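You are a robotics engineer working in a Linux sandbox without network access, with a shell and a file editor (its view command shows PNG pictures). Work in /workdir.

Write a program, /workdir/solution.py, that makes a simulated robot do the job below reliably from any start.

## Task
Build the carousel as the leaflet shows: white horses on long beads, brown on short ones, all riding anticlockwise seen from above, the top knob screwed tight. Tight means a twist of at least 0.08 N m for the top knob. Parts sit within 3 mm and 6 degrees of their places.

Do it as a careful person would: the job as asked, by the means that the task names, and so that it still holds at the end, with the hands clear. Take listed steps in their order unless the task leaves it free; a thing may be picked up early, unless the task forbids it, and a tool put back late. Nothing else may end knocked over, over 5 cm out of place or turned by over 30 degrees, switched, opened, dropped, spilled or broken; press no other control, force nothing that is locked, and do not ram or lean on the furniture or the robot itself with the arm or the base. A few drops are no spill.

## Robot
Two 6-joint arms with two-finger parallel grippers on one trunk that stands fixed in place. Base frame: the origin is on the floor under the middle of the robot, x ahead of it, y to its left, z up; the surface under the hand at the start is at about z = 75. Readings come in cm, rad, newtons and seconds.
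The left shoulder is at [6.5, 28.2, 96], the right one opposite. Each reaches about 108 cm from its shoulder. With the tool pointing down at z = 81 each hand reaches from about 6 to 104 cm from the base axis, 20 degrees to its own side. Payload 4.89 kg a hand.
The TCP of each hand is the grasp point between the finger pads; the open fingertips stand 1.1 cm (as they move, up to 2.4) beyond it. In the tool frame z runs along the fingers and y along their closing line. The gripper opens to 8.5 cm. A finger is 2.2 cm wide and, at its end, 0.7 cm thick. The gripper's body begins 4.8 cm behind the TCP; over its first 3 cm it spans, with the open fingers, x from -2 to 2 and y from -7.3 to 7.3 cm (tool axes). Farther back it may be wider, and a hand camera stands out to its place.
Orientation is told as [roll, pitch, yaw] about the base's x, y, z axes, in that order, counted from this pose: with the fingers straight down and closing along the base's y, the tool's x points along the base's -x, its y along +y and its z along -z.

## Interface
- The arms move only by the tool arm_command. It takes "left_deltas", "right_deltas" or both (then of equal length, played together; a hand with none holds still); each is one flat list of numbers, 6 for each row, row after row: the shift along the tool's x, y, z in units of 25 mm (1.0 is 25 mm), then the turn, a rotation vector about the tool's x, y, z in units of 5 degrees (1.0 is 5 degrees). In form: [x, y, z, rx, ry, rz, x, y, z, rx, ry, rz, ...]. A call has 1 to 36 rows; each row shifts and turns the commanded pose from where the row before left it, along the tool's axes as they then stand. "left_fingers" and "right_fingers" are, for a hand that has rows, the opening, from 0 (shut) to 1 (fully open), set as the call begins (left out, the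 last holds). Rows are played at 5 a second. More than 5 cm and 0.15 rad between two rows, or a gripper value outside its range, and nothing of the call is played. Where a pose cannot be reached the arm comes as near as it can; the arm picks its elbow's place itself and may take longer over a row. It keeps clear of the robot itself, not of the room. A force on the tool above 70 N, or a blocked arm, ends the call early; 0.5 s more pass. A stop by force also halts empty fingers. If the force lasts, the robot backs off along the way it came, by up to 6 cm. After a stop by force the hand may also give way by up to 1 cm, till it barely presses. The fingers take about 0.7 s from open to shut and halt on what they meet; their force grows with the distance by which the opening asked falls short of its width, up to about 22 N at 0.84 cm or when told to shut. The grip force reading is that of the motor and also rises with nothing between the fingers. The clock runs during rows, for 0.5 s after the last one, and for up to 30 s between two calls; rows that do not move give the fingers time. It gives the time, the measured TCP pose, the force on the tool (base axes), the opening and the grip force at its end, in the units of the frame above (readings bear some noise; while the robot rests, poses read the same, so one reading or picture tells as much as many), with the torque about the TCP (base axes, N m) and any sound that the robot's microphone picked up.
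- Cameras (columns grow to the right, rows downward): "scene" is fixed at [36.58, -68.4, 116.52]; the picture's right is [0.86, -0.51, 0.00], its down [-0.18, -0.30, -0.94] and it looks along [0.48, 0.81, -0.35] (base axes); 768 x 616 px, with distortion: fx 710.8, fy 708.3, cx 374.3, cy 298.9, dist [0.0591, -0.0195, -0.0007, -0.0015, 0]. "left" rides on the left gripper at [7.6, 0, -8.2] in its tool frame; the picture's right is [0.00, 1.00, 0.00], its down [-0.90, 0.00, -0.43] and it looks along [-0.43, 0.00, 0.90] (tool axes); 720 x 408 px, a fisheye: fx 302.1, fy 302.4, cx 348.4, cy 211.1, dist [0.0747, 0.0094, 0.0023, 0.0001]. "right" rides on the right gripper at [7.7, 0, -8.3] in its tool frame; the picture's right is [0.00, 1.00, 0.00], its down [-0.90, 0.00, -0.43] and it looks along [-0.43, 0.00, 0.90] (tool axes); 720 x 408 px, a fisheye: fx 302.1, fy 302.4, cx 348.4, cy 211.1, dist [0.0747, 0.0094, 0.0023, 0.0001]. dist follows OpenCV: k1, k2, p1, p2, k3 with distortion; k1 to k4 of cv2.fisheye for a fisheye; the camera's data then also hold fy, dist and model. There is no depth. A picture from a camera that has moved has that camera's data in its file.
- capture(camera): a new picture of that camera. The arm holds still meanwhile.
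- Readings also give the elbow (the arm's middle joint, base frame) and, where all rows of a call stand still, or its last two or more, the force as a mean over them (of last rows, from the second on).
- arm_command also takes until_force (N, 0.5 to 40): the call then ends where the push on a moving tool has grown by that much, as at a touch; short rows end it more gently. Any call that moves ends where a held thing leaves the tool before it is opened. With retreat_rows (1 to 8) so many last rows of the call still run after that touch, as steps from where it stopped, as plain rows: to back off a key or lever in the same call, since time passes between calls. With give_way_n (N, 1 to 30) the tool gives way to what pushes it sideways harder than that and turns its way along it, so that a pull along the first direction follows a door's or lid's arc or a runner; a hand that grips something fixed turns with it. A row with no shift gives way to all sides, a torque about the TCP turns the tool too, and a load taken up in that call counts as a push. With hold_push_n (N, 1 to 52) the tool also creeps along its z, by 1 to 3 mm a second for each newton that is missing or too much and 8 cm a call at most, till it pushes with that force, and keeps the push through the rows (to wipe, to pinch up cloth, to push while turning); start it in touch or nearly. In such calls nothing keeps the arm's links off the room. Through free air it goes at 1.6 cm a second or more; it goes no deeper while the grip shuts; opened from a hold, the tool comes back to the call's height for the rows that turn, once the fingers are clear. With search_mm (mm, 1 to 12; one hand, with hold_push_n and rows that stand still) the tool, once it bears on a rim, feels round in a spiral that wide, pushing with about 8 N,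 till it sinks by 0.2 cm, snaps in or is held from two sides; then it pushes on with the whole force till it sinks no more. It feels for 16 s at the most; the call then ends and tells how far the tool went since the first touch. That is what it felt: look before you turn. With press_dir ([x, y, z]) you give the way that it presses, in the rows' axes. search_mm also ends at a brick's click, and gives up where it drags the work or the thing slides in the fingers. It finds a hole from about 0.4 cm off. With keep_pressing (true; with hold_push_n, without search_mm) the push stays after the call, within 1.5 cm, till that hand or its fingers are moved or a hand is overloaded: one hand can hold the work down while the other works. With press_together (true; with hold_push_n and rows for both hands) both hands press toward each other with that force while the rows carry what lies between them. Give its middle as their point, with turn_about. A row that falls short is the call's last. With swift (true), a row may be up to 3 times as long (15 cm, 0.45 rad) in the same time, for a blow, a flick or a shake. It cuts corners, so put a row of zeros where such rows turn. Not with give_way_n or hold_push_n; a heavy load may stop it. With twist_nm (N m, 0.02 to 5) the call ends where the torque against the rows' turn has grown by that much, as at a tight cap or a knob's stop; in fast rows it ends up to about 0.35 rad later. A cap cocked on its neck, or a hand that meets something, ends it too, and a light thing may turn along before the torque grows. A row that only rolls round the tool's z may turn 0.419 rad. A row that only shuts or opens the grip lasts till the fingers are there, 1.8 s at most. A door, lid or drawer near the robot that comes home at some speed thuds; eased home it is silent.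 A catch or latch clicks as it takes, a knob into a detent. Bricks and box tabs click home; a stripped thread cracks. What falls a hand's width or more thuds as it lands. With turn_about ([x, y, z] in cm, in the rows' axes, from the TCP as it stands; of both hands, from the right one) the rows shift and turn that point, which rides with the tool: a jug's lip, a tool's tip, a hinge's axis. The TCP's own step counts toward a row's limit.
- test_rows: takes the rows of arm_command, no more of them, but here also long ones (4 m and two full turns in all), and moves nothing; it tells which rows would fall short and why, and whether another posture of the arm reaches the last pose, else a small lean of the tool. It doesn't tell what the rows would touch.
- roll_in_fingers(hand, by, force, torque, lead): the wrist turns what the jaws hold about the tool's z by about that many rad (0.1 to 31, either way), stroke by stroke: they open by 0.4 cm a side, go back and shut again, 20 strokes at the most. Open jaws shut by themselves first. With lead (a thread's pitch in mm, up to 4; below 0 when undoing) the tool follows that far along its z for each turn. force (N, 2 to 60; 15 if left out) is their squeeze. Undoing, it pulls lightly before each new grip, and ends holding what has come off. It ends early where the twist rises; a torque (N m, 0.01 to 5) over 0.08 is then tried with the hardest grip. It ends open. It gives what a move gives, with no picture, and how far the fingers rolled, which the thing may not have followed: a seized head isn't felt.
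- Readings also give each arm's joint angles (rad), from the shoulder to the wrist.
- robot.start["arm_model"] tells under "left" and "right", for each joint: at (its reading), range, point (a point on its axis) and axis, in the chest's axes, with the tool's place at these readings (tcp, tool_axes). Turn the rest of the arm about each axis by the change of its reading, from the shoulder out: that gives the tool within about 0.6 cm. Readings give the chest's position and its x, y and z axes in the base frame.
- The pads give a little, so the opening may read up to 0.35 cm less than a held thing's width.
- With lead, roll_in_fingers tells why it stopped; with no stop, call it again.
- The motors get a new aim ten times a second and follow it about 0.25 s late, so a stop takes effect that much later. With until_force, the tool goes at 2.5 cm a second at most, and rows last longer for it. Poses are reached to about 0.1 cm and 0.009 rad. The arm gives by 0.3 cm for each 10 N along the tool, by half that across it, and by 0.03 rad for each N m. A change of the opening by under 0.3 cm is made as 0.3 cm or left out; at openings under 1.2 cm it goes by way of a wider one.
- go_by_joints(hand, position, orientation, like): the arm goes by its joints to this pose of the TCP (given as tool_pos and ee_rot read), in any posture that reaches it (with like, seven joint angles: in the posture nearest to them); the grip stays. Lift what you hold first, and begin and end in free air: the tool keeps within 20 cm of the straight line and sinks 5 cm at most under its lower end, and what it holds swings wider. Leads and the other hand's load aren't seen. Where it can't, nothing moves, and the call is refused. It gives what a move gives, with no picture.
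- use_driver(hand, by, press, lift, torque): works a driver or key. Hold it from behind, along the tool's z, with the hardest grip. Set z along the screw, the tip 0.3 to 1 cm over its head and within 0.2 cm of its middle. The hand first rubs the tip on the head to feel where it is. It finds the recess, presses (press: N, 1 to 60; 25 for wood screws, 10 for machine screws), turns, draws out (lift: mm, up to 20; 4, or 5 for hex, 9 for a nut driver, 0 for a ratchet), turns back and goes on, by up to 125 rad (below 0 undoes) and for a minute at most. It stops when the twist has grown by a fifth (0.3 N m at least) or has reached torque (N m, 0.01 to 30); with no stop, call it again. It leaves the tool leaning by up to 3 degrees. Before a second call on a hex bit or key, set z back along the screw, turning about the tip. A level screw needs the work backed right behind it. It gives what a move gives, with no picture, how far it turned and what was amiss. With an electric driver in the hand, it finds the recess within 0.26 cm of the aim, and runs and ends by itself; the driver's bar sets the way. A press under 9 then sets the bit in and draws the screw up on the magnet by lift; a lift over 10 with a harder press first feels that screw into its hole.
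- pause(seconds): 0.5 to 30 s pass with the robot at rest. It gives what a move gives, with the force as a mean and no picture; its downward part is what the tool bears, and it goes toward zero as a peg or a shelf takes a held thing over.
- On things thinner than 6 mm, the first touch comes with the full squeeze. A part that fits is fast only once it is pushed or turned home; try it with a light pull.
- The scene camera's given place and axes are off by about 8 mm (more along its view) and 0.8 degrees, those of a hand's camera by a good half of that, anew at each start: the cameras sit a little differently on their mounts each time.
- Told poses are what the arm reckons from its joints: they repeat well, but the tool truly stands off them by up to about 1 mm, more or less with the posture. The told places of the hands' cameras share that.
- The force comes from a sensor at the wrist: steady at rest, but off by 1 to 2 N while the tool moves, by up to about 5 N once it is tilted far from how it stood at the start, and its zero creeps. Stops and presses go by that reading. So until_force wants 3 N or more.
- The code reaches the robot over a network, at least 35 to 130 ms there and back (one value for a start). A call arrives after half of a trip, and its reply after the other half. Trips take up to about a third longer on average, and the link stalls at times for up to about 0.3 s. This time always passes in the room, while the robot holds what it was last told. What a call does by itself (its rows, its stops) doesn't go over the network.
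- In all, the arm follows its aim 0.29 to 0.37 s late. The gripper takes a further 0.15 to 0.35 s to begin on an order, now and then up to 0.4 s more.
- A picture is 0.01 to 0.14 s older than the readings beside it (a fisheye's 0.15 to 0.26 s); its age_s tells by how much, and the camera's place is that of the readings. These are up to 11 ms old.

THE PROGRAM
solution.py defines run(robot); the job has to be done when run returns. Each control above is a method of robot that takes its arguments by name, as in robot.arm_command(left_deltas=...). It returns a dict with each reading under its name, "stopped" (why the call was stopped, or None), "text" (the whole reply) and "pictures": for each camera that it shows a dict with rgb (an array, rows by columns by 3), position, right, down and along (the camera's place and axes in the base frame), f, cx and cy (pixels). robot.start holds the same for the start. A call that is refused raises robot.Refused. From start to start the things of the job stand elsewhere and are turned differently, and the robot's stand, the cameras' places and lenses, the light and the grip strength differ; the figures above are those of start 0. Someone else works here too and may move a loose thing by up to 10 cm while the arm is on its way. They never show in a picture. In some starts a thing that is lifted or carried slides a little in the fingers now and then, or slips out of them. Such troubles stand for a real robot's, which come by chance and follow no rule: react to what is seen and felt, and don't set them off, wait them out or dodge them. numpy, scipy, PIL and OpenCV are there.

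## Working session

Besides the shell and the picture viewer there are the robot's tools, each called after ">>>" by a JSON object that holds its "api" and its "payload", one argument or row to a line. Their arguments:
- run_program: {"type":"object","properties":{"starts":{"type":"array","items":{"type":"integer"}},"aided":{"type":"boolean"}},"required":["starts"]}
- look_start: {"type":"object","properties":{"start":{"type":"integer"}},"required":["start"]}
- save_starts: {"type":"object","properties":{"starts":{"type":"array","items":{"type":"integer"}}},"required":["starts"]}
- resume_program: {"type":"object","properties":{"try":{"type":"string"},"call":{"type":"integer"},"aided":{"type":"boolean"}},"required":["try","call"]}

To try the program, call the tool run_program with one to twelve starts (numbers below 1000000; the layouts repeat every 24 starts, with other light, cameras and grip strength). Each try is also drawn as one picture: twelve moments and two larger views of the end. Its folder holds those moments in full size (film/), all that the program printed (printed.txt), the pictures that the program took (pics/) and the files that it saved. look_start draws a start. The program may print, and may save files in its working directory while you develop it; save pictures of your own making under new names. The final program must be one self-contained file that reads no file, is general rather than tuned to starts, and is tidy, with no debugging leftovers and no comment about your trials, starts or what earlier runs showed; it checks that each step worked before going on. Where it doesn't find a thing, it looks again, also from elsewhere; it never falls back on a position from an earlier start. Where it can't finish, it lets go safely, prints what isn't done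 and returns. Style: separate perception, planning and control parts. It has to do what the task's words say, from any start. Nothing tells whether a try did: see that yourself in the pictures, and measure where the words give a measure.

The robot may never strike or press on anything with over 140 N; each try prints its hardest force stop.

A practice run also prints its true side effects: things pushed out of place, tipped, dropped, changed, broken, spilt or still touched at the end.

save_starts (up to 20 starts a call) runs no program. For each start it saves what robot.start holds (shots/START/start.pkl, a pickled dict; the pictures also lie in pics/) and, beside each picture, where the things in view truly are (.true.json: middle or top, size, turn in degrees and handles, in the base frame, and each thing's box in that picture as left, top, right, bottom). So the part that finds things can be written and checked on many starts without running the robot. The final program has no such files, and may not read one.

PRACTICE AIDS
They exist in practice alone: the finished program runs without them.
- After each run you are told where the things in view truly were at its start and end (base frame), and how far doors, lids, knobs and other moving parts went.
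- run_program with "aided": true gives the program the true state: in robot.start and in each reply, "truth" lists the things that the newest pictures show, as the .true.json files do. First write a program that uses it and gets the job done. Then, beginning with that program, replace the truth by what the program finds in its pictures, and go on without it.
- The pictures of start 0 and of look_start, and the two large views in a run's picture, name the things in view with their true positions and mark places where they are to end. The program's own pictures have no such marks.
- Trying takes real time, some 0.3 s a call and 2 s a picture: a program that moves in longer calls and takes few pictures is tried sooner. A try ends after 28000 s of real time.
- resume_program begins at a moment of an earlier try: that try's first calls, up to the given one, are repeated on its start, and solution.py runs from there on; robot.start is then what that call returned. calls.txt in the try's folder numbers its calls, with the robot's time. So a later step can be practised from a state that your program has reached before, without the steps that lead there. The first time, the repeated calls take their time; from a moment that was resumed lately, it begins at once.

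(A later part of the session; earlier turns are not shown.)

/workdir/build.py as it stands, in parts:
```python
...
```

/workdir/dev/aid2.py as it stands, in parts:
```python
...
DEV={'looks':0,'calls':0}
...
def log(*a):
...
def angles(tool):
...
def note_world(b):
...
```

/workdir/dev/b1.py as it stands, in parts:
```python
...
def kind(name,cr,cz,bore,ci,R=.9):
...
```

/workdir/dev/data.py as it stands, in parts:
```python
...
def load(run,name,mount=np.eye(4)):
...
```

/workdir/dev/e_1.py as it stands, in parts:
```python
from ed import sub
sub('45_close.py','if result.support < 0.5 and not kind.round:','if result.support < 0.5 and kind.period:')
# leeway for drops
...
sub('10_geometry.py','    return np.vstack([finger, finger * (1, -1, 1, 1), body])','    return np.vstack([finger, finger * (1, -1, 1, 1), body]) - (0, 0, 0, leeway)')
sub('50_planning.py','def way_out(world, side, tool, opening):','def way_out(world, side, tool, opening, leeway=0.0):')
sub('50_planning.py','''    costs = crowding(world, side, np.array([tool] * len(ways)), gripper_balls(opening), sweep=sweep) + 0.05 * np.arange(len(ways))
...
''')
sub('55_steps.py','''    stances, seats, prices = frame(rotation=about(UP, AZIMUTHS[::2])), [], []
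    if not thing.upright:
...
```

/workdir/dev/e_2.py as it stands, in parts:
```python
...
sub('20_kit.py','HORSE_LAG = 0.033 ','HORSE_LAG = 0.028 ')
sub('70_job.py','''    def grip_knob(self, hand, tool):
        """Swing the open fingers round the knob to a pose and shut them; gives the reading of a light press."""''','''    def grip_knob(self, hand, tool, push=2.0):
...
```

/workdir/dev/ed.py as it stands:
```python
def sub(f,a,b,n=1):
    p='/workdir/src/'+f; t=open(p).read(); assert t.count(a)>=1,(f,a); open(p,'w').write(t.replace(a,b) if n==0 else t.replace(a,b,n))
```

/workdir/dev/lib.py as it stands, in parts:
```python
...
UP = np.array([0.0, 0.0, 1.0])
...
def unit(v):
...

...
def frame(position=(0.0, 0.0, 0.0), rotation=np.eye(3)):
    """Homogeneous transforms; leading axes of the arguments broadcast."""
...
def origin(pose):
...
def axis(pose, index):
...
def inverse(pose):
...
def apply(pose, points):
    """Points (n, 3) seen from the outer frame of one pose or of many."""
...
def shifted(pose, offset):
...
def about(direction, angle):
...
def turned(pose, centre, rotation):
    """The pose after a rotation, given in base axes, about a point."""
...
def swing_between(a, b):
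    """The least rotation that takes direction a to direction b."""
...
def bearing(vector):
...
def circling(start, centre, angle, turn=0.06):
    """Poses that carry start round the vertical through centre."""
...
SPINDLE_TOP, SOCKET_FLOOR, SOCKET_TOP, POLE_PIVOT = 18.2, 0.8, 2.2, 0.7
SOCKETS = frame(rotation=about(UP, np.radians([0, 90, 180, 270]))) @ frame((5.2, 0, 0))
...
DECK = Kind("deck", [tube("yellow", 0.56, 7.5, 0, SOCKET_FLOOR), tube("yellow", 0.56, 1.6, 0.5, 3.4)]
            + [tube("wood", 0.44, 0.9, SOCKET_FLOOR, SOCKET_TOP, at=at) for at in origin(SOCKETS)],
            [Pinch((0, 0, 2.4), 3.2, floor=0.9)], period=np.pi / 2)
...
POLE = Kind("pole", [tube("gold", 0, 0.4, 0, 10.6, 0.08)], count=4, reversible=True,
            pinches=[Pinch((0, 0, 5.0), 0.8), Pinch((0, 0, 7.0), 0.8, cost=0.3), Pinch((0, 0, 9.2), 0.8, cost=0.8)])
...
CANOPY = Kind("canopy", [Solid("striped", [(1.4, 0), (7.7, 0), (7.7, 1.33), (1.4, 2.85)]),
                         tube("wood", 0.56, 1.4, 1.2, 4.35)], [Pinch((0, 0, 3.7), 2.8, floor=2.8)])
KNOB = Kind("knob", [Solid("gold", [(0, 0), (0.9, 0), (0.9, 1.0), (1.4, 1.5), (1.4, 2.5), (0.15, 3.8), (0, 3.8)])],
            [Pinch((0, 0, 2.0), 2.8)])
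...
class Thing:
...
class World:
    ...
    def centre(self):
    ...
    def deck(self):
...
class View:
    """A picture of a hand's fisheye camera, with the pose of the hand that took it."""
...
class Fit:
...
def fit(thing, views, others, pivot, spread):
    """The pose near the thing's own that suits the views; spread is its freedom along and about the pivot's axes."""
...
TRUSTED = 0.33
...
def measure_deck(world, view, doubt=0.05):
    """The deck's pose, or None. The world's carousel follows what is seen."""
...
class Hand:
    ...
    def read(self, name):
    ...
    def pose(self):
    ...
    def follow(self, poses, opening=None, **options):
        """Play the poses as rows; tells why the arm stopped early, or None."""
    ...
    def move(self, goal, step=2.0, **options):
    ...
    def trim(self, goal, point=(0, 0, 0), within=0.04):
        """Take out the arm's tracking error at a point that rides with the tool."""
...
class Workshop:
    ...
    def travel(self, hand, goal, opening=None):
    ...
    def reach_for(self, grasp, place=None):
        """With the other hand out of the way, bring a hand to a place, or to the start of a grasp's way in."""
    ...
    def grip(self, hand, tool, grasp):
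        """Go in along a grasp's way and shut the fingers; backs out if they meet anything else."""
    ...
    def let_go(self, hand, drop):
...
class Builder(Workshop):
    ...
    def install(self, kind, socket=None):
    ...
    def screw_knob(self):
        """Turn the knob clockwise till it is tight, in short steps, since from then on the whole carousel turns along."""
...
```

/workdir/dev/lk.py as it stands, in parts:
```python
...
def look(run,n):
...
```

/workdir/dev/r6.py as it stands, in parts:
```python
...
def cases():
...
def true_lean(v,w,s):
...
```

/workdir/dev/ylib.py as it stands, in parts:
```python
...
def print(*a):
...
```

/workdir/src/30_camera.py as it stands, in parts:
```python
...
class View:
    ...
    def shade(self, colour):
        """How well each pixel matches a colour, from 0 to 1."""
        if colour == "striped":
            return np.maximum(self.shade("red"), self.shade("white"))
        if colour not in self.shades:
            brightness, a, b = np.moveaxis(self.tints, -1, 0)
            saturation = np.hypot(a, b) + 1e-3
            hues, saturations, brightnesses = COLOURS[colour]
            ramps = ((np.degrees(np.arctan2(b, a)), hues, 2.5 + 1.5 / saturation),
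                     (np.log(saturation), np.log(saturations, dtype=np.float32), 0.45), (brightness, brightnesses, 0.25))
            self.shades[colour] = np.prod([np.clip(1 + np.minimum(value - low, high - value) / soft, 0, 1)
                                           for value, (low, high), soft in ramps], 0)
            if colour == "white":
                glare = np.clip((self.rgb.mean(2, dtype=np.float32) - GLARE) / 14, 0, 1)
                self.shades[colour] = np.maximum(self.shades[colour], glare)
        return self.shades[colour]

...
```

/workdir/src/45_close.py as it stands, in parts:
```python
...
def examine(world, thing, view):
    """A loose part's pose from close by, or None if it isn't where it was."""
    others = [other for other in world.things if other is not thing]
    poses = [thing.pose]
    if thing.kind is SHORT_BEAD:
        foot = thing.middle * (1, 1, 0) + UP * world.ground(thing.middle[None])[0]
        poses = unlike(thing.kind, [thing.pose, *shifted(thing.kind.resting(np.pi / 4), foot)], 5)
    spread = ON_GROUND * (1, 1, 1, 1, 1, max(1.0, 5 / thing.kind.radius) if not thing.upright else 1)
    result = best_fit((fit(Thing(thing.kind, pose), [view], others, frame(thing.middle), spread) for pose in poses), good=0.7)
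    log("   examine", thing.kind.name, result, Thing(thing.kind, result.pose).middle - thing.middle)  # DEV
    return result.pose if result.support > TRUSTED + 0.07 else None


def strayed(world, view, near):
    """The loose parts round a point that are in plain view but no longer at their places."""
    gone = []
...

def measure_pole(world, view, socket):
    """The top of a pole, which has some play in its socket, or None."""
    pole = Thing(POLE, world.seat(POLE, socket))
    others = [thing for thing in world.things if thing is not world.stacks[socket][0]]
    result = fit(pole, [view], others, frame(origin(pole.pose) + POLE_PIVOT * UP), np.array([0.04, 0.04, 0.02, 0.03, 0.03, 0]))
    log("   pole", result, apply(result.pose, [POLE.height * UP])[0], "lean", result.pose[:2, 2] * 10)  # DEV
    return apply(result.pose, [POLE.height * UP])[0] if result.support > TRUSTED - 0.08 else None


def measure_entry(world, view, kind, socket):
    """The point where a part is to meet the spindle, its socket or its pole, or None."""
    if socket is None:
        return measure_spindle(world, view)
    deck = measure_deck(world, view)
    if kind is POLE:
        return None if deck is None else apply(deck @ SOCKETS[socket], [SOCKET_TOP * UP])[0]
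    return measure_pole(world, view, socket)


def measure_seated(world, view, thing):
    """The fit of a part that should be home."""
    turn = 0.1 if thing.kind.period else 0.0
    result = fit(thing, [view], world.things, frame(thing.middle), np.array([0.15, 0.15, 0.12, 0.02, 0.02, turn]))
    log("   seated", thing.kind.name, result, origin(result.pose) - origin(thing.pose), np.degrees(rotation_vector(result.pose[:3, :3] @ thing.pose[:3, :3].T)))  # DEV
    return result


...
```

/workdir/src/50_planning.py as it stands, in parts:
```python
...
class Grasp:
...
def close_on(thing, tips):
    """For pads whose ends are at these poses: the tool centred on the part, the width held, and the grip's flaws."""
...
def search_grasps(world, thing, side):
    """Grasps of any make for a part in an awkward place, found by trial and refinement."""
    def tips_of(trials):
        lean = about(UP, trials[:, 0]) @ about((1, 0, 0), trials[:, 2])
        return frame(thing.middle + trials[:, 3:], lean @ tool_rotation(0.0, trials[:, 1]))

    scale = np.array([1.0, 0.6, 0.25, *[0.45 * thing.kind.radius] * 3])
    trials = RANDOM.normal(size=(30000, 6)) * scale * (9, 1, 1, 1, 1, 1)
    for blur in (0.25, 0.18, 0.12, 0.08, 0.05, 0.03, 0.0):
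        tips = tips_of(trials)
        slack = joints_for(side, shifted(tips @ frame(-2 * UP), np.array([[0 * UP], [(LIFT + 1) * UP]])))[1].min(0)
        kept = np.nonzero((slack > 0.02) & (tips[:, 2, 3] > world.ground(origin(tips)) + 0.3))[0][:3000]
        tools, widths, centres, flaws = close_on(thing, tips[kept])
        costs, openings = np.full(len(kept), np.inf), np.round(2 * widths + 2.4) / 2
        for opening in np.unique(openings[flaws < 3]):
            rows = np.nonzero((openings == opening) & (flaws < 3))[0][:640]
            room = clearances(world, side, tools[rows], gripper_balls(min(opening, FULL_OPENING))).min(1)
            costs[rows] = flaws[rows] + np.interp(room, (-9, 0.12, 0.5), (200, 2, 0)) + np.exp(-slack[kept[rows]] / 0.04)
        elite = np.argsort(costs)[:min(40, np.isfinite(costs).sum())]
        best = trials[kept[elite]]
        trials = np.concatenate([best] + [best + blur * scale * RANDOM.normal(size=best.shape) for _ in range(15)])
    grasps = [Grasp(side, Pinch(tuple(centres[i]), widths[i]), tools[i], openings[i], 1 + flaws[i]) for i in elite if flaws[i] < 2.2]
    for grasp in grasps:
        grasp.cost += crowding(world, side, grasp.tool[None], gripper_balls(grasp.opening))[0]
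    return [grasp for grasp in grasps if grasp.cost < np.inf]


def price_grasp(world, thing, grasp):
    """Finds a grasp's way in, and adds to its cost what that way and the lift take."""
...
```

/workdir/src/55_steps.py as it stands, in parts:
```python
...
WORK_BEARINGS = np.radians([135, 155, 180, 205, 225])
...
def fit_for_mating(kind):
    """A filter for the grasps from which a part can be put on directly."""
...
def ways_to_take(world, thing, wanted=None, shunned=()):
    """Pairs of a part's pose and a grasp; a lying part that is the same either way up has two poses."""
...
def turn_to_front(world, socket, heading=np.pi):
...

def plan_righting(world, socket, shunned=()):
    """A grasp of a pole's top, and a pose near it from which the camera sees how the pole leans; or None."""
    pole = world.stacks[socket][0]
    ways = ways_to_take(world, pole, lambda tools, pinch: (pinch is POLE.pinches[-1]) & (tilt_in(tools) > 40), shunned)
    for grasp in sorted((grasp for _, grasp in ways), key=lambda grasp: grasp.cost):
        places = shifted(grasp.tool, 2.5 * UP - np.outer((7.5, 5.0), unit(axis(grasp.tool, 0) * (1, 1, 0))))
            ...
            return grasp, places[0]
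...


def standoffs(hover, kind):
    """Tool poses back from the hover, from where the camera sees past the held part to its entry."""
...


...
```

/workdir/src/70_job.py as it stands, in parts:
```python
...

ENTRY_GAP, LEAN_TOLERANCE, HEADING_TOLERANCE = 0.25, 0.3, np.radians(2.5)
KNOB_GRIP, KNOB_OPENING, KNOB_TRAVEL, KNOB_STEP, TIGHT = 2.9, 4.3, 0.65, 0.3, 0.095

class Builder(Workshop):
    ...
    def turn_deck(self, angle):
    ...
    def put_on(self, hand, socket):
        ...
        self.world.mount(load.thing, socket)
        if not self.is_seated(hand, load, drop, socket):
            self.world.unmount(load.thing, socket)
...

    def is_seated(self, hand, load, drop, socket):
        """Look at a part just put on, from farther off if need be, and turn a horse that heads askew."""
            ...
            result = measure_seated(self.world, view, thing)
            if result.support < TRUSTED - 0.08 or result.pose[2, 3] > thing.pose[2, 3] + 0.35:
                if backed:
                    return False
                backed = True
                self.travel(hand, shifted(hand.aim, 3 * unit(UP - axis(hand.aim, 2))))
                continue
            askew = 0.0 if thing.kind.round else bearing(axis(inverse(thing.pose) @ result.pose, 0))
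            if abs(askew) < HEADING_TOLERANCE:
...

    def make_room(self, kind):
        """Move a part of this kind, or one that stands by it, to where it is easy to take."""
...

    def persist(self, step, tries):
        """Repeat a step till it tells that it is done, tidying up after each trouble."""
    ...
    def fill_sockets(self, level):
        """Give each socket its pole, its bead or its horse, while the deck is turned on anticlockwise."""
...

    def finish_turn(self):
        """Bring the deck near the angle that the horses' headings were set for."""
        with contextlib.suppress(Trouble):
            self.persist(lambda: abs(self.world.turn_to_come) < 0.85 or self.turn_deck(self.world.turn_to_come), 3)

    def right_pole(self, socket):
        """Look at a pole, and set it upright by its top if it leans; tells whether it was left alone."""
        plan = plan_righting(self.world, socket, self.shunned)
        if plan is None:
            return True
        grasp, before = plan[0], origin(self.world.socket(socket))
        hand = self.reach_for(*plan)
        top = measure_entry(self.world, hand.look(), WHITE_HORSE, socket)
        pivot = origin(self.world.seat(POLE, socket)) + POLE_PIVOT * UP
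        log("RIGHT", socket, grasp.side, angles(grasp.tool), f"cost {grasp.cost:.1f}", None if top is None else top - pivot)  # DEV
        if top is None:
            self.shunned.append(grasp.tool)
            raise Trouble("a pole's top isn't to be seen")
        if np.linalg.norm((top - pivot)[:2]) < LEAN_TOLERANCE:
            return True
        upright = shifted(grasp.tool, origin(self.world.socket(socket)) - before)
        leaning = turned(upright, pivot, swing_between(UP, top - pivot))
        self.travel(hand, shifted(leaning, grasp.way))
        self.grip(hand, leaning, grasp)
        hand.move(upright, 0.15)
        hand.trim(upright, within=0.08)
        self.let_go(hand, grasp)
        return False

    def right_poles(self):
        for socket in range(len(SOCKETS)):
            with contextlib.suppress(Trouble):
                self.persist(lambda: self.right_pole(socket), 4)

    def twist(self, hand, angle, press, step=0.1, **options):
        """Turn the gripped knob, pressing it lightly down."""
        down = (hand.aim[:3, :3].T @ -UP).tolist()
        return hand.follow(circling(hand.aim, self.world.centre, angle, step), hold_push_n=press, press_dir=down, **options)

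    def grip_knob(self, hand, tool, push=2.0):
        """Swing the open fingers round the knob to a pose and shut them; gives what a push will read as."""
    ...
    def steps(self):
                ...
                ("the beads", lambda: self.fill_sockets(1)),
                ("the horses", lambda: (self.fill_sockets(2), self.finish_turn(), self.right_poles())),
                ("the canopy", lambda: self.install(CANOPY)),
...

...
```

View /workdir/v/a.png

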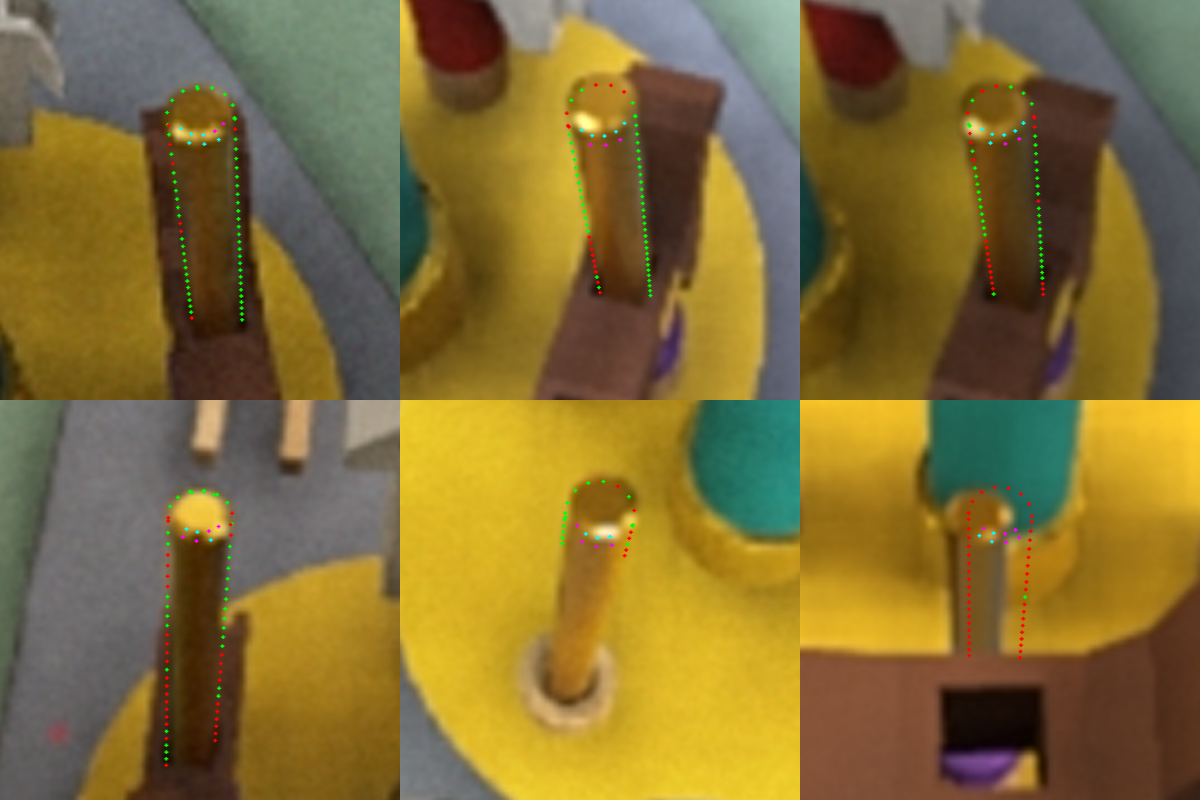

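```bash
cd /workdir/dev; cat > var1.py <<'EOF'
SP=float(os.environ.get('SP',0.05)); MS=int(os.environ.get('MS',0)); GL=int(os.environ.get('GL',0))
def measure_pole2(world, view, socket):
    seat=world.seat(POLE, socket); pivot=frame(origin(seat) + POLE_PIVOT * UP)
    others = [thing for thing in world.things if thing is not world.stacks[socket][0]]
    if MS:
        ahead=unit((origin(seat)-view.eye)*(1,1,0))
        fits=[fit(Thing(POLE,turned(seat,origin(pivot),swing_between(UP,UP+k*ahead))),[view],others,pivot,np.array([0.04, 0.04, 0.02, SP, SP, 0])) for k in (0,0.05,-0.05)]
        result=max(fits,key=lambda f:f.support)
    else:
        result = fit(Thing(POLE,seat), [view], others, pivot, np.array([0.04, 0.04, 0.02, SP, SP, 0]))
    lib.log("   pole", result)
    return apply(result.pose, [POLE.height * UP])[0] if result.support > TRUSTED - 0.08 else None
lib.measure_pole=measure_pole2
if GL:
    _sh=View.shade
    def shade(self,colour):
        if colour=='gold' and 'gold' not in self.shades:
            g=_sh(self,'gold'); self.shades['gold']=np.maximum(g,_sh(self,'yellow')*np.clip((self.rgb[...,0].astype(np.float32)-205)/20,0,1))
        return _sh(self,colour)
    View.shade=shade
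EOF
export OMP_NUM_THREADS=1; (SP=0.05 python r6.py var1.py > /tmp/a1 & SP=0.03 MS=1 python r6.py var1.py > /tmp/a2; wait;  SP=0.06 GL=1 python r6.py var1.py > /tmp/a3 & SP=0.03 MS=1 GL=1 python r6.py var1.py > /tmp/a4; wait); tail -n 12 /tmp/a1 /tmp/a2 /tmp/a3 /tmp/a4
```

```text
==> /tmp/a1 <==
020_start75 39 1 False tilt 3 true [ 0.14 -0.5 ] err [9. 9.] sup 0.20
020_start84 49 1 False tilt 0 true [0. 0.] err [0.21 0.29] sup 0.70
020_start90 69 1 True tilt 3 true [-0.16 -0.49] err [0.03 0.68] sup 0.53
221 err pct [0.07 0.11 0.17 0.23] sup pct [0.41 0.52 0.65 0.71]

==> /tmp/a2 <==
018_start61 64 0 False tilt 0 true [-0. -0.] err [ 0.5  -0.42] sup 0.63
018_start71 56 1 False tilt 0 true [-0. -0.] err [ 0.31 -0.28] sup 0.58
020_start76 42 1 False tilt 0 true [-0.  0.] err [ 0.42 -0.29] sup 0.59
020_start76 46 0 False tilt 0 true [ 0. -0.] err [ 0.46 -0.37] sup 0.64
020_start84 35 3 False tilt 0 true [0. 0.] err [ 0.56 -0.48] sup 0.66
020_start84 43 1 False tilt 0 true [0. 0.] err [ 0.23 -0.39] sup 0.61
020_start84 49 1 False tilt 0 true [0. 0.] err [0.21 0.3 ] sup 0.71
020_start87 45 0 False tilt 0 true [-0. -0.] err [ 0.29 -0.28] sup 0.57
020_start90 43 1 False tilt 0 true [-0. -0.] err [ 0.62 -0.3 ] sup 0.55
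020_start90 69 1 True tilt 3 true [-0.16 -0.49] err [0.03 0.67] sup 0.53
020_start95 41 2 False tilt 0 true [0. 0.] err [ 0.59 -0.34] sup 0.52
221 err pct [0.07 0.12 0.21 0.48] sup pct [0.52 0.55 0.65 0.72]

==> /tmp/a3 <==
018_start67 72 1 True tilt 4 true [-0.53 -0.44] err [0.35 0.73] sup 0.68
020_start75 39 1 False tilt 3 true [ 0.14 -0.5 ] err [9. 9.] sup 0.20
020_start76 65 3 True tilt 3 true [-0.49  0.16] err [0.61 0.12] sup 0.64
020_start81 64 1 True tilt 3 true [-0.31 -0.42] err [0.2 0.7] sup 0.58
020_start84 49 1 False tilt 0 true [0. 0.] err [0.21 0.29] sup 0.70
020_start90 69 1 True tilt 3 true [-0.16 -0.49] err [0.03 0.68] sup 0.52
221 err pct [0.07 0.11 0.18 0.26] sup pct [0.41 0.52 0.62 0.7 ]

==> /tmp/a4 <==
018_start61 60 1 False tilt 0 true [-0.  0.] err [ 0.38 -0.23] sup 0.60
018_start61 64 0 False tilt 0 true [-0. -0.] err [ 0.5  -0.42] sup 0.63
018_start71 56 1 False tilt 0 true [-0. -0.] err [ 0.31 -0.28] sup 0.58
020_start76 42 1 False tilt 0 true [-0.  0.] err [ 0.42 -0.29] sup 0.52
020_start76 46 0 False tilt 0 true [ 0. -0.] err [ 0.46 -0.37] sup 0.60
020_start84 43 1 False tilt 0 true [0. 0.] err [ 0.34 -0.52] sup 0.59
020_start84 49 1 False tilt 0 true [0. 0.] err [0.21 0.29] sup 0.70
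020_start87 45 0 False tilt 0 true [-0. -0.] err [ 0.29 -0.28] sup 0.57
020_start90 43 1 False tilt 0 true [-0. -0.] err [ 0.62 -0.3 ] sup 0.55
020_start90 69 1 True tilt 3 true [-0.16 -0.49] err [0.03 0.68] sup 0.52
020_start95 41 2 False tilt 0 true [0. 0.] err [ 0.59 -0.34] sup 0.52
221 err pct [0.07 0.12 0.21 0.54] sup pct [0.51 0.53 0.63 0.71]
```

```bash
cd /workdir/dev; cat > r8.py <<'EOF'
from lk import *
import r6,collections
lib.log=lambda *a:None
by=collections.defaultdict(list)
for run,n,s,right in r6.cases():
    if right: by[run].append((n,s))
E=[];H=[]
for run,L in by.items():
    V=[]; w=None
    for n,s in L:
        v,w1=look(run,n); w=w or w1
        before=w.centre.copy()
        if measure_deck(w,v) is not None:
            for o,_,_ in V: o.camera=shifted(o.camera,w.centre-before)
            V.append((v,n,s))
    for s in range(4):
        own=[n for n,k in L if k==s]
        views=[v for v,n,k in V if (n>=own[-1] if len(own)>1 and s<2 else n<=own[0] if len(own)>1 else True)]
        seen=set(); views=[v for v,n,k in V if v in views and not (k in seen or seen.add(k))]
        ref=[v for v,n,k in V if k==s and v in views][0]
        T=r6.true_lean(ref,w,s)
        if T is None: continue
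        seat=w.seat(POLE,s); others=[t for t in w.things if t is not w.stacks[s][0]]
        r=fit(Thing(POLE,seat),views,others,frame(origin(seat)+POLE_PIVOT*UP),np.array([0.04,0.04,0.02,0.05,0.05,0]))
        e=(apply(r.pose,[POLE.height*UP])[0]-origin(seat))[:2]-T[0]
        horse=w.stacks[s][-1]; w.turn_to_come=0; hs=Thing(horse.kind,w.seat(horse.kind,s))
        hr=fit(hs,views,[t for t in w.things if t is not horse],frame(hs.middle),np.array([0.15,0.15,0.12,0.02,0.02,0.1]))
        ask=np.degrees(bearing(axis(inverse(hs.pose)@hr.pose,0)))
        D=[t for t in ref.truth if 'deck' in t['name']][0]
        Hh=[t for t in ref.truth if 'horse' in t['name'] and np.linalg.norm(np.array(t['centre'])-hs.middle)<1.2]
        true=(Hh[0]['yaw']-D['yaw']-45+45)%90-45 if Hh else np.nan
        E.append(np.linalg.norm(e)); H.append(ask-true)
        if E[-1]>0.2 or abs(H[-1])>1.5: print(run,s,len(views),T[1],T[0],'err',e,r,'| horse %.1f true %.0f'%(ask,true),hr)
print(len(E),np.percentile(E,[50,75,90,100]),np.nanmean(H),np.nanstd(H))
EOF
python r8.py
```

```text
018_start50 0 4 0 [0. 0.] err [-0.04 -0.18] [sup 0.68 n 214] | horse 0.9 true -1 [sup 0.59 n 546]
018_start50 2 4 0 [-0. -0.] err [0.03 0.12] [sup 0.76 n 208] | horse 1.7 true 0 [sup 0.70 n 548]
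018_start50 3 4 3 [ 0.3  -0.43] err [-0.05  0.18] [sup 0.65 n 258] | horse 4.9 true 3 [sup 0.70 n 366]
018_start61 3 4 4 [-0.69 -0.06] err [ 0.07 -0.2 ] [sup 0.81 n 253] | horse 1.2 true 1 [sup 0.69 n 408]
018_start62 0 4 0 [ 0. -0.] err [-0.21  0.03] [sup 0.63 n 222] | horse 1.0 true 3 [sup 0.60 n 584]
018_start62 2 4 0 [ 0. -0.] err [ 0.21 -0.14] [sup 0.57 n 214] | horse -0.3 true 1 [sup 0.56 n 468]
018_start62 3 4 3 [0.43 0.29] err [0.16 0.15] [sup 0.54 n 284] | horse -1.9 true -1 [sup 0.60 n 482]
020_start88 1 3 1 [ 0.17 -0.01] err [-0.24 -0.09] [sup 0.64 n 194] | horse -0.1 true 0 [sup 0.70 n 259]
64 [0.08 0.13 0.18 0.25] 0.12512559775193577 0.7335644420266721
```

```bash
cd /workdir/dev; cat > e_3.py <<'EOF'
from ed import sub
sub('30_camera.py','''        if colour not in self.shades:
''','''        if colour not in self.shades:
            self.shades = dict(list(self.shades.items())[-2:])
''')
sub('50_planning.py','''        tools, widths, centres, flaws = close_on(thing, tips[kept])
''','''        batches = [close_on(thing, batch) for batch in np.array_split(tips[kept], 6)]
        tools, widths, centres, flaws = map(np.concatenate, zip(*batches))
''')
sub('45_close.py','''def measure_pole(world, view, socket):''','''def measure_pole(world, views, socket):''')
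sub('45_close.py','''    result = fit(pole, [view], others, frame(origin(pole.pose) + POLE_PIVOT * UP), np.array([0.04, 0.04, 0.02, 0.03, 0.03, 0]))''',
 '''    result = fit(pole, views, others, frame(origin(pole.pose) + POLE_PIVOT * UP), np.array([0.04, 0.04, 0.02, 0.05, 0.05, 0]))''')
sub('45_close.py','return measure_pole(world, view, socket)','return measure_pole(world, [view], socket)')
sub('45_close.py','''def measure_seated(world, view, thing):
    """The fit of a part that should be home."""
    turn = 0.1 if thing.kind.period else 0.0
    result = fit(thing, [view], world.things, frame(thing.middle), np.array([0.15, 0.15, 0.12, 0.02, 0.02, turn]))
''','''def measure_seated(world, views, thing):
    """How far a part that should be home is turned from its pose, or None if it isn't seen there."""
    turn = 0.1 if thing.kind.period else 0.0
    result = fit(thing, views, world.things, frame(thing.middle), np.array([0.15, 0.15, 0.12, 0.02, 0.02, turn]))
''')
sub('45_close.py','''  # DEV
    return result


def find_deck_again''','''  # DEV
    if result.support < TRUSTED - 0.08 or result.pose[2, 3] > thing.pose[2, 3] + 0.35:
        return None
    return 0.0 if thing.kind.round else bearing(axis(inverse(thing.pose) @ result.pose, 0))


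def find_deck_again''')
sub('55_steps.py','''def plan_righting(world, socket, shunned=()):
    """A grasp of a pole's top, and a pose near it from which the camera sees how the pole leans; or None."""
''','''def plan_righting(world, socket, shunned=()):
    """A grasp of a pole's top, and a pose near it from which the camera sees the pole and the deck; or None."""
''')
sub('55_steps.py','''def standoffs(hover, kind):''','''def plan_heading(world, horse):
    """The cheapest grasp by which a horse on its pole can be turned, or None."""
    grasps = sorted((grasp for _, grasp in ways_to_take(world, horse, fit_for_mating(horse.kind))), key=lambda grasp: grasp.cost)
    return next((grasp for grasp in grasps if price_grasp(world, horse, grasp) < np.inf), None)


def standoffs(hover, kind):''')
sub('70_job.py','''        if not self.is_seated(hand, load, drop, socket):''','''        if not self.is_seated(hand, load.thing, Grasp(hand.side, load.pinch, home, drop.opening, drop.cost, drop.way), socket):''')
s=open('/workdir/src/70_job.py').read()
a=s.index('    def is_seated'); b=s.index('    def make_room')
s=s[:a]+'''    def is_seated(self, hand, thing, grasp, socket):
        """Look at a part that should be home, from farther off if need be, and turn a horse that heads askew."""
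        hold, backed = inverse(thing.pose) @ grasp.tool, False
        for _ in range(4):
            view = hand.look()
            if socket is not None or thing.kind is DECK:
                measure_deck(self.world, view, doubt=0.08)
            askew = measure_seated(self.world, [view], thing)
            if askew is None:
                if backed:
                    return False
                backed = True
                self.travel(hand, shifted(hand.aim, 3 * unit(UP - axis(hand.aim, 2))))
            elif abs(askew) < HEADING_TOLERANCE:
                break
            else:
                log("   STRAIGHTEN", np.degrees(askew))  # DEV
                self.grip(hand, turned(thing.pose, origin(thing.pose), about(UP, askew)) @ hold, grasp)
                hand.follow(circling(hand.aim, origin(thing.pose), -askew))
                self.let_go(hand, grasp)
        return True

'''+s[b:]
a=s.index('    def finish_turn'); b=s.index('    def twist(')
s=s[:a]+'''    def finish_turn(self):
        """Bring the deck near the angle that the horses' headings were set for."""
        with contextlib.suppress(Trouble):
            self.persist(lambda: abs(self.world.turn_to_come) < 0.85 or self.turn_deck(self.world.turn_to_come), 3)
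        self.world.turn_to_come = 0.0

    def look_round(self):
        """Pictures from beside each pole, brought into line with one another by the deck."""
        views = []
        for socket in range(len(SOCKETS)):
            plan, before = plan_righting(self.world, socket), self.world.centre
            view = plan and self.reach_for(*plan).look()
            if view and measure_deck(self.world, view) is not None:
                for other in views:
                    other.camera = shifted(other.camera, self.world.centre - before)
                views.append(view)
        return views

    def right_pole(self, socket, lean):
        """Take a pole, whose top is off by lean, by that top and set it upright."""
        plan, before = plan_righting(self.world, socket), origin(self.world.socket(socket))
        if plan is None:
            return
        grasp, hand = plan[0], self.reach_for(*plan)
        measure_deck(self.world, hand.look())
        log("RIGHT", socket, grasp.side, angles(grasp.tool), f"cost {grasp.cost:.1f}", lean)  # DEV
        upright = shifted(grasp.tool, origin(self.world.socket(socket)) - before)
        pivot = origin(self.world.seat(POLE, socket)) + POLE_PIVOT * UP
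        leaning = turned(upright, pivot, swing_between(UP, lean + (POLE.height - POLE_PIVOT) * UP))
        self.travel(hand, shifted(leaning, grasp.way))
        self.grip(hand, leaning, grasp)
        hand.move(upright, 0.15)
        hand.trim(upright, within=0.08)
        self.let_go(hand, grasp)

    def right_horse(self, socket):
        """Correct a horse's heading; to reach one at the back, the deck is turned there and back."""
        horse = self.world.stacks[socket][-1]
        if plan_heading(self.world, horse) is None:
            self.turn_deck(min(turn_to_front(self.world, socket, WORK_BEARINGS), key=abs))
        grasp = plan_heading(self.world, horse)
        log("HEADING", socket, grasp and (grasp.side, angles(grasp.tool), grasp.cost))  # DEV
        if grasp:
            self.is_seated(self.reach_for(grasp), horse, grasp, socket)

    def true_up(self):
        """Check all poles and horses, and correct the first kind of fault found; tells whether there was none."""
        self.finish_turn()
        views, leans, headings = self.look_round(), {}, {}
        for socket, (*_, horse) in enumerate(self.world.stacks):
            horse.pose, top = self.world.seat(horse.kind, socket), measure_pole(self.world, views, socket)
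            leans[socket] = 0 * UP if top is None else (top - origin(horse.pose)) * (1, 1, 0)
            headings[socket] = abs(measure_seated(self.world, views, horse) or 0.0)
        log("ROUND", len(views), np.array(list(leans.values()))[:, :2].ravel(), np.degrees(list(headings.values())))  # DEV
        leaning = [socket for socket in leans if np.linalg.norm(leans[socket]) > LEAN_TOLERANCE]
        for socket in leaning:
            self.right_pole(socket, leans[socket])
        worst = max(headings, key=headings.get)
        if not leaning and headings[worst] > HEADING_LIMIT:
            self.right_horse(worst)
        return not leaning and headings[worst] <= HEADING_LIMIT

    def mount_horses(self):
        self.fill_sockets(2)
        with contextlib.suppress(Trouble):
            self.persist(self.true_up, 7)
        self.finish_turn()

'''+s[b:]
s=s.replace('''("the horses", lambda: (self.fill_sockets(2), self.finish_turn(), self.right_poles())),''','''("the horses", self.mount_horses),''')
s=s.replace('''ENTRY_GAP, LEAN_TOLERANCE, HEADING_TOLERANCE = 0.25, 0.3, np.radians(2.5)
''','''ENTRY_GAP, LEAN_TOLERANCE = 0.25, 0.33
HEADING_TOLERANCE, HEADING_LIMIT = np.radians([2.5, 4.2])
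''')
open('/workdir/src/70_job.py','w').write(s)
EOF
PYTHONPATH=. python e_3.py; grep -n "measure_pole\|measure_seated\|right_pole" fake2.py; sed -n 1,200p fake2.py
```

```text
31:S.measure_pole=lambda w,v,s:S.origin(w.socket(s))+13.6*S.UP; S.measure_seated=lambda w,v,t:S.Fit(t.pose,.8,100)
"""logic dry run: kinematics only, perception stubbed"""
import sys,pickle,os,time; sys.path[:0]=['/workdir/dev','/workdir']
import numpy as np, p1, lib as S
S.print=lambda *a:None if 'is built' in a[0] else print(*a)
exec(open('/workdir/dev/aid2.py').read(),S.__dict__)
class Fake:
    class Refused(Exception): pass
    def __init__(s,i):
        s.start=pickle.load(open(f'/workdir/shots/{i}/start.pkl','rb')); s.r=dict(s.start); s.r['text']=''; s.r['stopped']=None; s.want=0; s.turn=0; s.r['clock']=0; s.pics=0
        s.P={h:S.Hand(s,h).pose for h in S.SIDES}
    def arm_command(s,**k):
        for h in S.SIDES:
            for r in np.reshape(k.get(h+'_deltas',[]),(-1,6)):
                assert np.linalg.norm(r[:3])*2.5<=5 and np.radians(np.linalg.norm(r[3:])*5)<=.15,r
                s.P[h]=s.P[h]@S.frame(r[:3]*2.5,S.rotation_of(np.radians(r[3:]*5))); s.r['clock']=round(s.r['clock']+.2,1)
                if S.joints_for(h,s.P[h])[1]<-.01: print('OUT OF REACH',h,s.P[h][:3,3],S.joints_for(h,s.P[h])[0])
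                if 'hold_push_n' in k: s.turn+=np.radians(np.linalg.norm(r[3:])*5)
            s.r[h+'_tool_pos']=list(s.P[h][:3,3]); s.r[h+'_ee_rot']=list(S.Rotation.from_matrix(s.P[h][:3,:3]@S.TOOL_DOWN).as_euler('xyz'))
            if h+'_fingers' in k: s.r[h+'_grip_width']=k[h+'_fingers']*8.5 or s.want; s.r['clock']+=1
            s.r[h+'_torque']=[0,0,.17*(s.turn>38 and s.r[h+'_grip_width']<3)]
        s.r['clock']+=.6
        return dict(s.r)
    def pause(s,**k): s.r['clock']+=.6; return dict(s.r)
    def capture(s,camera): s.pics+=1; return dict(pictures=s.start['pictures'])
pinch=S.Hand.pinch
def p2(h,w): F.want=w; return pinch(h,w)
S.Hand.pinch=p2; S.keep=lambda *a:None
S.find_mount=lambda v:np.eye(4); S.find_board=lambda v:noisy(p1.sim(N)); S.find_leaflet=S.find_parts=S.find_deck_again=lambda *a:None
S.examine=lambda w,t,v:t.pose; S.strayed=lambda *a:[]; S.measure_held=lambda v,k,p,i:i
S.measure_spindle=lambda w,v:w.centre+S.SPINDLE_TOP*S.UP; S.measure_deck=lambda w,v,doubt=0:w.deck.pose
S.measure_pole=lambda w,v,s:S.origin(w.socket(s))+13.6*S.UP; S.measure_seated=lambda w,v,t:S.Fit(t.pose,.8,100)
SEED=int(os.environ.get('SEED',0))
def noisy(w):
    r=np.random.default_rng(SEED*100+N); S.RANDOM=r
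    for t in w.things:
        if SEED and t.loose: t.pose=S.shifted(S.turned(t.pose,t.middle,S.about(S.UP,r.normal()*.03)),r.normal(size=3)*(.08,.08,0))
        if SEED and t.kind is S.LEAFLET: t.pose=S.shifted(t.pose,(r.uniform(-.4,.4),0,0))
    return w
for N in map(int,sys.argv[1].split(',')):
    os.makedirs(f'/tmp/dry{N}',exist_ok=True); os.chdir(f'/tmp/dry{N}'); os.system('rm -f log.txt'); F=Fake(N); t=time.time(); S.DEV['calls']=0
    S.run(F); L=open('log.txt').read()
    print(N,'clock %.0f calls %d pics %d cpu %.0f'%(F.r['clock'],S.DEV['calls'],F.pics,time.time()-t),{k:L.count(k) for k in('FETCH','DRAG','ASIDE')},[l for l in L.split('\n') if l.startswith('TROUBLE')],L[L.find('Traceback'):] if 'Traceback' in L else '',flush=True)
```

```bash
cd /workdir/dev; cat > e_4.py <<'EOF'
from ed import sub
sub('70_job.py','''        if not leaning and headings[worst] > HEADING_LIMIT:
''','''        if headings[worst] > HEADING_LIMIT:
''')
sub('70_job.py','Check all poles and horses, and correct the first kind of fault found; tells whether there was none.','Check all poles and horses, and correct those that are out of true; tells whether none was.')
EOF
PYTHONPATH=. python e_4.py
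python - <<'EOF'
s=open('fake2.py').read()
s=s.replace("S.measure_pole=lambda w,v,s:S.origin(w.socket(s))+13.6*S.UP; S.measure_seated=lambda w,v,t:S.Fit(t.pose,.8,100)",
"""FAULT=set()
def mp(w,v,s):
    bad=len(v)>1 and ('p',s,N) not in FAULT; FAULT.add(('p',s,N)) if bad else None
    return S.origin(w.socket(s))+13.6*S.UP+bad*np.array([.4,.3,0])
def ms(w,v,t):
    bad=len(v)>1 and t is w.stacks[N%4][-1] and ('h',N) not in FAULT; FAULT.add(('h',N)) if bad else None
    return 0.1*bad
S.measure_pole=mp; S.measure_seated=ms""")
s=s.replace("for k in('FETCH','DRAG','ASIDE')}","for k in('FETCH','DRAG','ASIDE','RIGHT','ROUND')},[l for l in L.split('\\n') if l.startswith('HEADING')]")
open('fake2.py','w').write(s)
EOF
cd ..; python build.py 99 dev/aid2.py; cd dev; (SEED=1 OMP_NUM_THREADS=1 timeout 550 python fake2.py 0,1,2,3,4,5,6,7,8,9,10,11 2>&1 | cut -c1-230 > /tmp/fa.txt &  SEED=1 OMP_NUM_THREADS=1 timeout 550 python fake2.py 12,13,14,15,16,17,18,19,20,21,22,23 2>&1 | cut -c1-230 > /tmp/fb.txt; wait); cat /tmp/fa.txt /tmp/fb.txt
```

```text
0 clock 1371 calls 742 pics 86 cpu 19 {'FETCH': 18, 'DRAG': 8, 'ASIDE': 2, 'RIGHT': 4, 'ROUND': 2} ["HEADING 0 ('left', (-48, 50), np.float64(0.523671542644752))"] [] 
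1 clock 1403 calls 756 pics 85 cpu 21 {'FETCH': 18, 'DRAG': 7, 'ASIDE': 2, 'RIGHT': 4, 'ROUND': 2} ["HEADING 1 ('right', (45, 50), np.float64(0.4526880656311589))"] [] 
2 clock 1530 calls 813 pics 89 cpu 23 {'FETCH': 18, 'DRAG': 11, 'ASIDE': 2, 'RIGHT': 4, 'ROUND': 2} ["HEADING 2 ('right', (48, 50), np.float64(0.48372006438189546))"] [] 
3 clock 1402 calls 741 pics 81 cpu 20 {'FETCH': 16, 'DRAG': 9, 'ASIDE': 0, 'RIGHT': 4, 'ROUND': 2} ["HEADING 3 ('right', (48, 50), np.float64(0.5070154109863291))"] [] 
4 clock 1341 calls 721 pics 82 cpu 24 {'FETCH': 17, 'DRAG': 7, 'ASIDE': 1, 'RIGHT': 4, 'ROUND': 2} ["HEADING 0 ('right', (-25, 50), np.float64(0.6547208976047081))"] [] 
5 clock 1446 calls 775 pics 85 cpu 19 {'FETCH': 18, 'DRAG': 7, 'ASIDE': 2, 'RIGHT': 4, 'ROUND': 2} ["HEADING 1 ('right', (65, 50), np.float64(0.647573396688568))"] [] 
6 clock 1350 calls 729 pics 81 cpu 18 {'FETCH': 17, 'DRAG': 6, 'ASIDE': 1, 'RIGHT': 4, 'ROUND': 2} ["HEADING 2 ('left', (-45, 60), np.float64(0.4239462925938627))"] [] 
7 clock 1441 calls 785 pics 90 cpu 28 {'FETCH': 19, 'DRAG': 9, 'ASIDE': 3, 'RIGHT': 4, 'ROUND': 2} ["HEADING 3 ('left', (-48, 50), np.float64(0.44319796961848984))"] [] 
8 clock 1379 calls 745 pics 85 cpu 19 {'FETCH': 18, 'DRAG': 7, 'ASIDE': 2, 'RIGHT': 4, 'ROUND': 2} ["HEADING 0 ('left', (-45, 60), np.float64(0.42928119257527175))"] [] 
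9 clock 1414 calls 767 pics 88 cpu 19 {'FETCH': 19, 'DRAG': 7, 'ASIDE': 3, 'RIGHT': 4, 'ROUND': 2} ["HEADING 1 ('left', (-45, 55), np.float64(0.42385786020116156))"] [] 
10 clock 1488 calls 791 pics 90 cpu 22 {'FETCH': 19, 'DRAG': 9, 'ASIDE': 3, 'RIGHT': 4, 'ROUND': 2} ["HEADING 2 ('right', (48, 50), np.float64(0.5070154109862983))"] [] 
11 clock 1484 calls 794 pics 91 cpu 18 {'FETCH': 19, 'DRAG': 10, 'ASIDE': 3, 'RIGHT': 4, 'ROUND': 2} ["HEADING 3 ('left', (-48, 50), np.float64(0.44914485105460944))"] [] 
12 clock 1290 calls 702 pics 79 cpu 19 {'FETCH': 16, 'DRAG': 7, 'ASIDE': 0, 'RIGHT': 4, 'ROUND': 2} ["HEADING 0 ('left', (-45, 55), np.float64(0.40868987283633923))"] [] 
13 clock 1522 calls 790 pics 89 cpu 20 {'FETCH': 19, 'DRAG': 8, 'ASIDE': 3, 'RIGHT': 4, 'ROUND': 2} ["HEADING 1 ('left', (-47, 50), np.float64(0.5012971272331935))"] [] 
14 clock 1480 calls 786 pics 88 cpu 19 {'FETCH': 18, 'DRAG': 10, 'ASIDE': 2, 'RIGHT': 4, 'ROUND': 2} ["HEADING 2 ('right', (48, 50), np.float64(0.45124205688056157))"] [] 
15 clock 1376 calls 732 pics 83 cpu 19 {'FETCH': 17, 'DRAG': 8, 'ASIDE': 1, 'RIGHT': 4, 'ROUND': 2} ["HEADING 3 ('left', (-48, 50), np.float64(0.5037049300377212))"] [] 
16 clock 1328 calls 719 pics 82 cpu 22 {'FETCH': 17, 'DRAG': 7, 'ASIDE': 1, 'RIGHT': 4, 'ROUND': 2} ["HEADING 0 ('left', (-45, 50), np.float64(0.4864073219839821))"] [] 
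17 clock 1412 calls 785 pics 92 cpu 21 {'FETCH': 20, 'DRAG': 8, 'ASIDE': 4, 'RIGHT': 4, 'ROUND': 2} ["HEADING 1 ('left', (-48, 50), np.float64(0.4431979696184993))"] [] 
18 clock 1367 calls 759 pics 90 cpu 21 {'FETCH': 20, 'DRAG': 6, 'ASIDE': 4, 'RIGHT': 4, 'ROUND': 2} ["HEADING 2 ('right', (90, 50), np.float64(0.982261222370931))"] [] 
19 clock 1464 calls 786 pics 90 cpu 22 {'FETCH': 19, 'DRAG': 9, 'ASIDE': 3, 'RIGHT': 4, 'ROUND': 2} ["HEADING 3 ('left', (-48, 50), np.float64(0.4431979696184475))"] [] 
20 clock 1471 calls 790 pics 93 cpu 29 {'FETCH': 20, 'DRAG': 9, 'ASIDE': 4, 'RIGHT': 4, 'ROUND': 2} ["HEADING 0 ('left', (-47, 50), np.float64(0.5148901543740261))"] [] 
21 clock 1540 calls 816 pics 89 cpu 22 {'FETCH': 18, 'DRAG': 11, 'ASIDE': 2, 'RIGHT': 4, 'ROUND': 2} ["HEADING 1 ('left', (-48, 50), np.float64(0.4761709397606189))"] [] 
22 clock 1576 calls 835 pics 92 cpu 25 {'FETCH': 19, 'DRAG': 11, 'ASIDE': 3, 'RIGHT': 4, 'ROUND': 2} ["HEADING 2 ('right', (48, 50), np.float64(0.4837200643818543))"] [] 
23 clock 1537 calls 815 pics 93 cpu 22 {'FETCH': 20, 'DRAG': 9, 'ASIDE': 4, 'RIGHT': 4, 'ROUND': 2} ["HEADING 3 ('left', (-48, 50), np.float64(0.47148786656882596))"] [] 
```

```bash
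cd /workdir; ls runs/020_start82/state_*; grep "^WORLD" runs/020_start82/log.txt | cut -c1-120 | tail -5; cat > dev/exp.py <<'EOF'
with contextlib.suppress(Trouble):
    b.persist(b.true_up, 7)
b.finish_turn(); note_world(b)
b.install(CANOPY); note_world(b)
b.install(KNOB); note_world(b)
b.screw_knob()
EOF
python build.py 99 dev/aid2.py dev/resume.py
```

```text
runs/020_start82/state_0034.pkl
runs/020_start82/state_0078.pkl
runs/020_start82/state_0100.pkl
runs/020_start82/state_0220.pkl
runs/020_start82/state_0329.pkl
runs/020_start82/state_0496.pkl
runs/020_start82/state_0516.pkl
runs/020_start82/state_0536.pkl
runs/020_start82/state_0745.pkl
WORLD call 329 [84.91 -5.54 75.9 ] canopy [ 86.5 -33.   78.1]; white horse [ 77.  -18.8  78.7]; white horse [64.7  9.3 7
WORLD call 496 [85.01 -5.53 75.9 ] canopy [ 86.5 -33.   78.1]; knob [ 74.  -36.5  77.8]
WORLD call 516 [85.05 -5.56 75.9 ] knob [ 74.  -36.5  77.8]
WORLD call 536 [85.05 -5.53 75.9 ] 
WORLD call 745 [84.96 -5.54 75.9 ] 
```

>>> {"api": "resume_program", "payload": {
  "try": "020_start82",
  "call": 496,
  "aided": true
}}

```text
start 82: the program ran to its end; ended at 1769 s after 380 calls; force stops 0; side effects: none; picture: runs/021_start82/film.png
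truly, at the start (base frame, cm): carousel deck middle [93.3, 26.7, 77.6], turned -83.0 degrees; centre column middle [88.9, 14.3, 80.1], turned -86.0 degrees; striped canopy middle [86.5, -33.0, 78.1], turned -90.0 degrees; carousel pole middle [74.0, 19.5, 81.2], turned -90.0 degrees; long bead middle [87.7, -15.7, 77.4], turned 38.0 degrees; carousel horse middle [77.0, -18.8, 78.7], turned 128.0 degrees; carousel pole middle [74.0, 14.5, 81.2], turned -90.0 degrees; short bead middle [72.0, 0.5, 76.6], turned -105.0 degrees; carousel horse middle [88.9, -22.3, 78.7], turned 5.0 degrees; carousel pole middle [74.0, 9.5, 81.2], turned -90.0 degrees; long bead middle [74.0, -30.5, 77.4], turned -90.0 degrees; carousel horse middle [92.2, 10.3, 78.7], turned 1.0 degrees; carousel pole middle [74.0, 4.5, 81.2], turned -90.0 degrees; short bead middle [69.9, -7.4, 76.6], turned 90.0 degrees; carousel horse middle [68.4, 23.1, 78.7], turned 47.0 degrees; top knob middle [74.0, -36.5, 77.8], turned -90.0 degrees
truly, at the end (base frame, cm): carousel deck middle [85.1, -5.5, 79.8], turned 72.0 degrees; centre column middle [85.0, -5.5, 85.7], turned 83.0 degrees; striped canopy middle [85.0, -5.6, 90.9], turned -87.0 degrees; carousel pole middle [89.7, -3.2, 84.2], turned 104.0 degrees; long bead middle [89.7, -3.2, 81.8], turned 180.0 degrees; carousel horse middle [80.5, -7.9, 84.6], turned -61.0 degrees; carousel pole middle [80.4, -7.8, 84.2], turned 161.0 degrees; short bead middle [87.4, -10.1, 81.0], turned -1.0 degrees; carousel horse middle [82.6, -1.0, 83.0], turned -154.0 degrees; carousel pole middle [82.8, -0.9, 84.2], turned 157.0 degrees; long bead middle [80.4, -7.8, 81.8], turned -92.0 degrees; carousel horse middle [89.6, -3.1, 84.6], turned 118.0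 degrees; carousel pole middle [87.4, -10.1, 84.2], turned -170.0 degrees; short bead middle [82.7, -0.9, 81.0], turned 72.0 degrees; carousel horse middle [87.5, -10.0, 83.0], turned 27.0 degrees; top knob middle [85.0, -5.5, 95.1], turned 116.0 degrees
```

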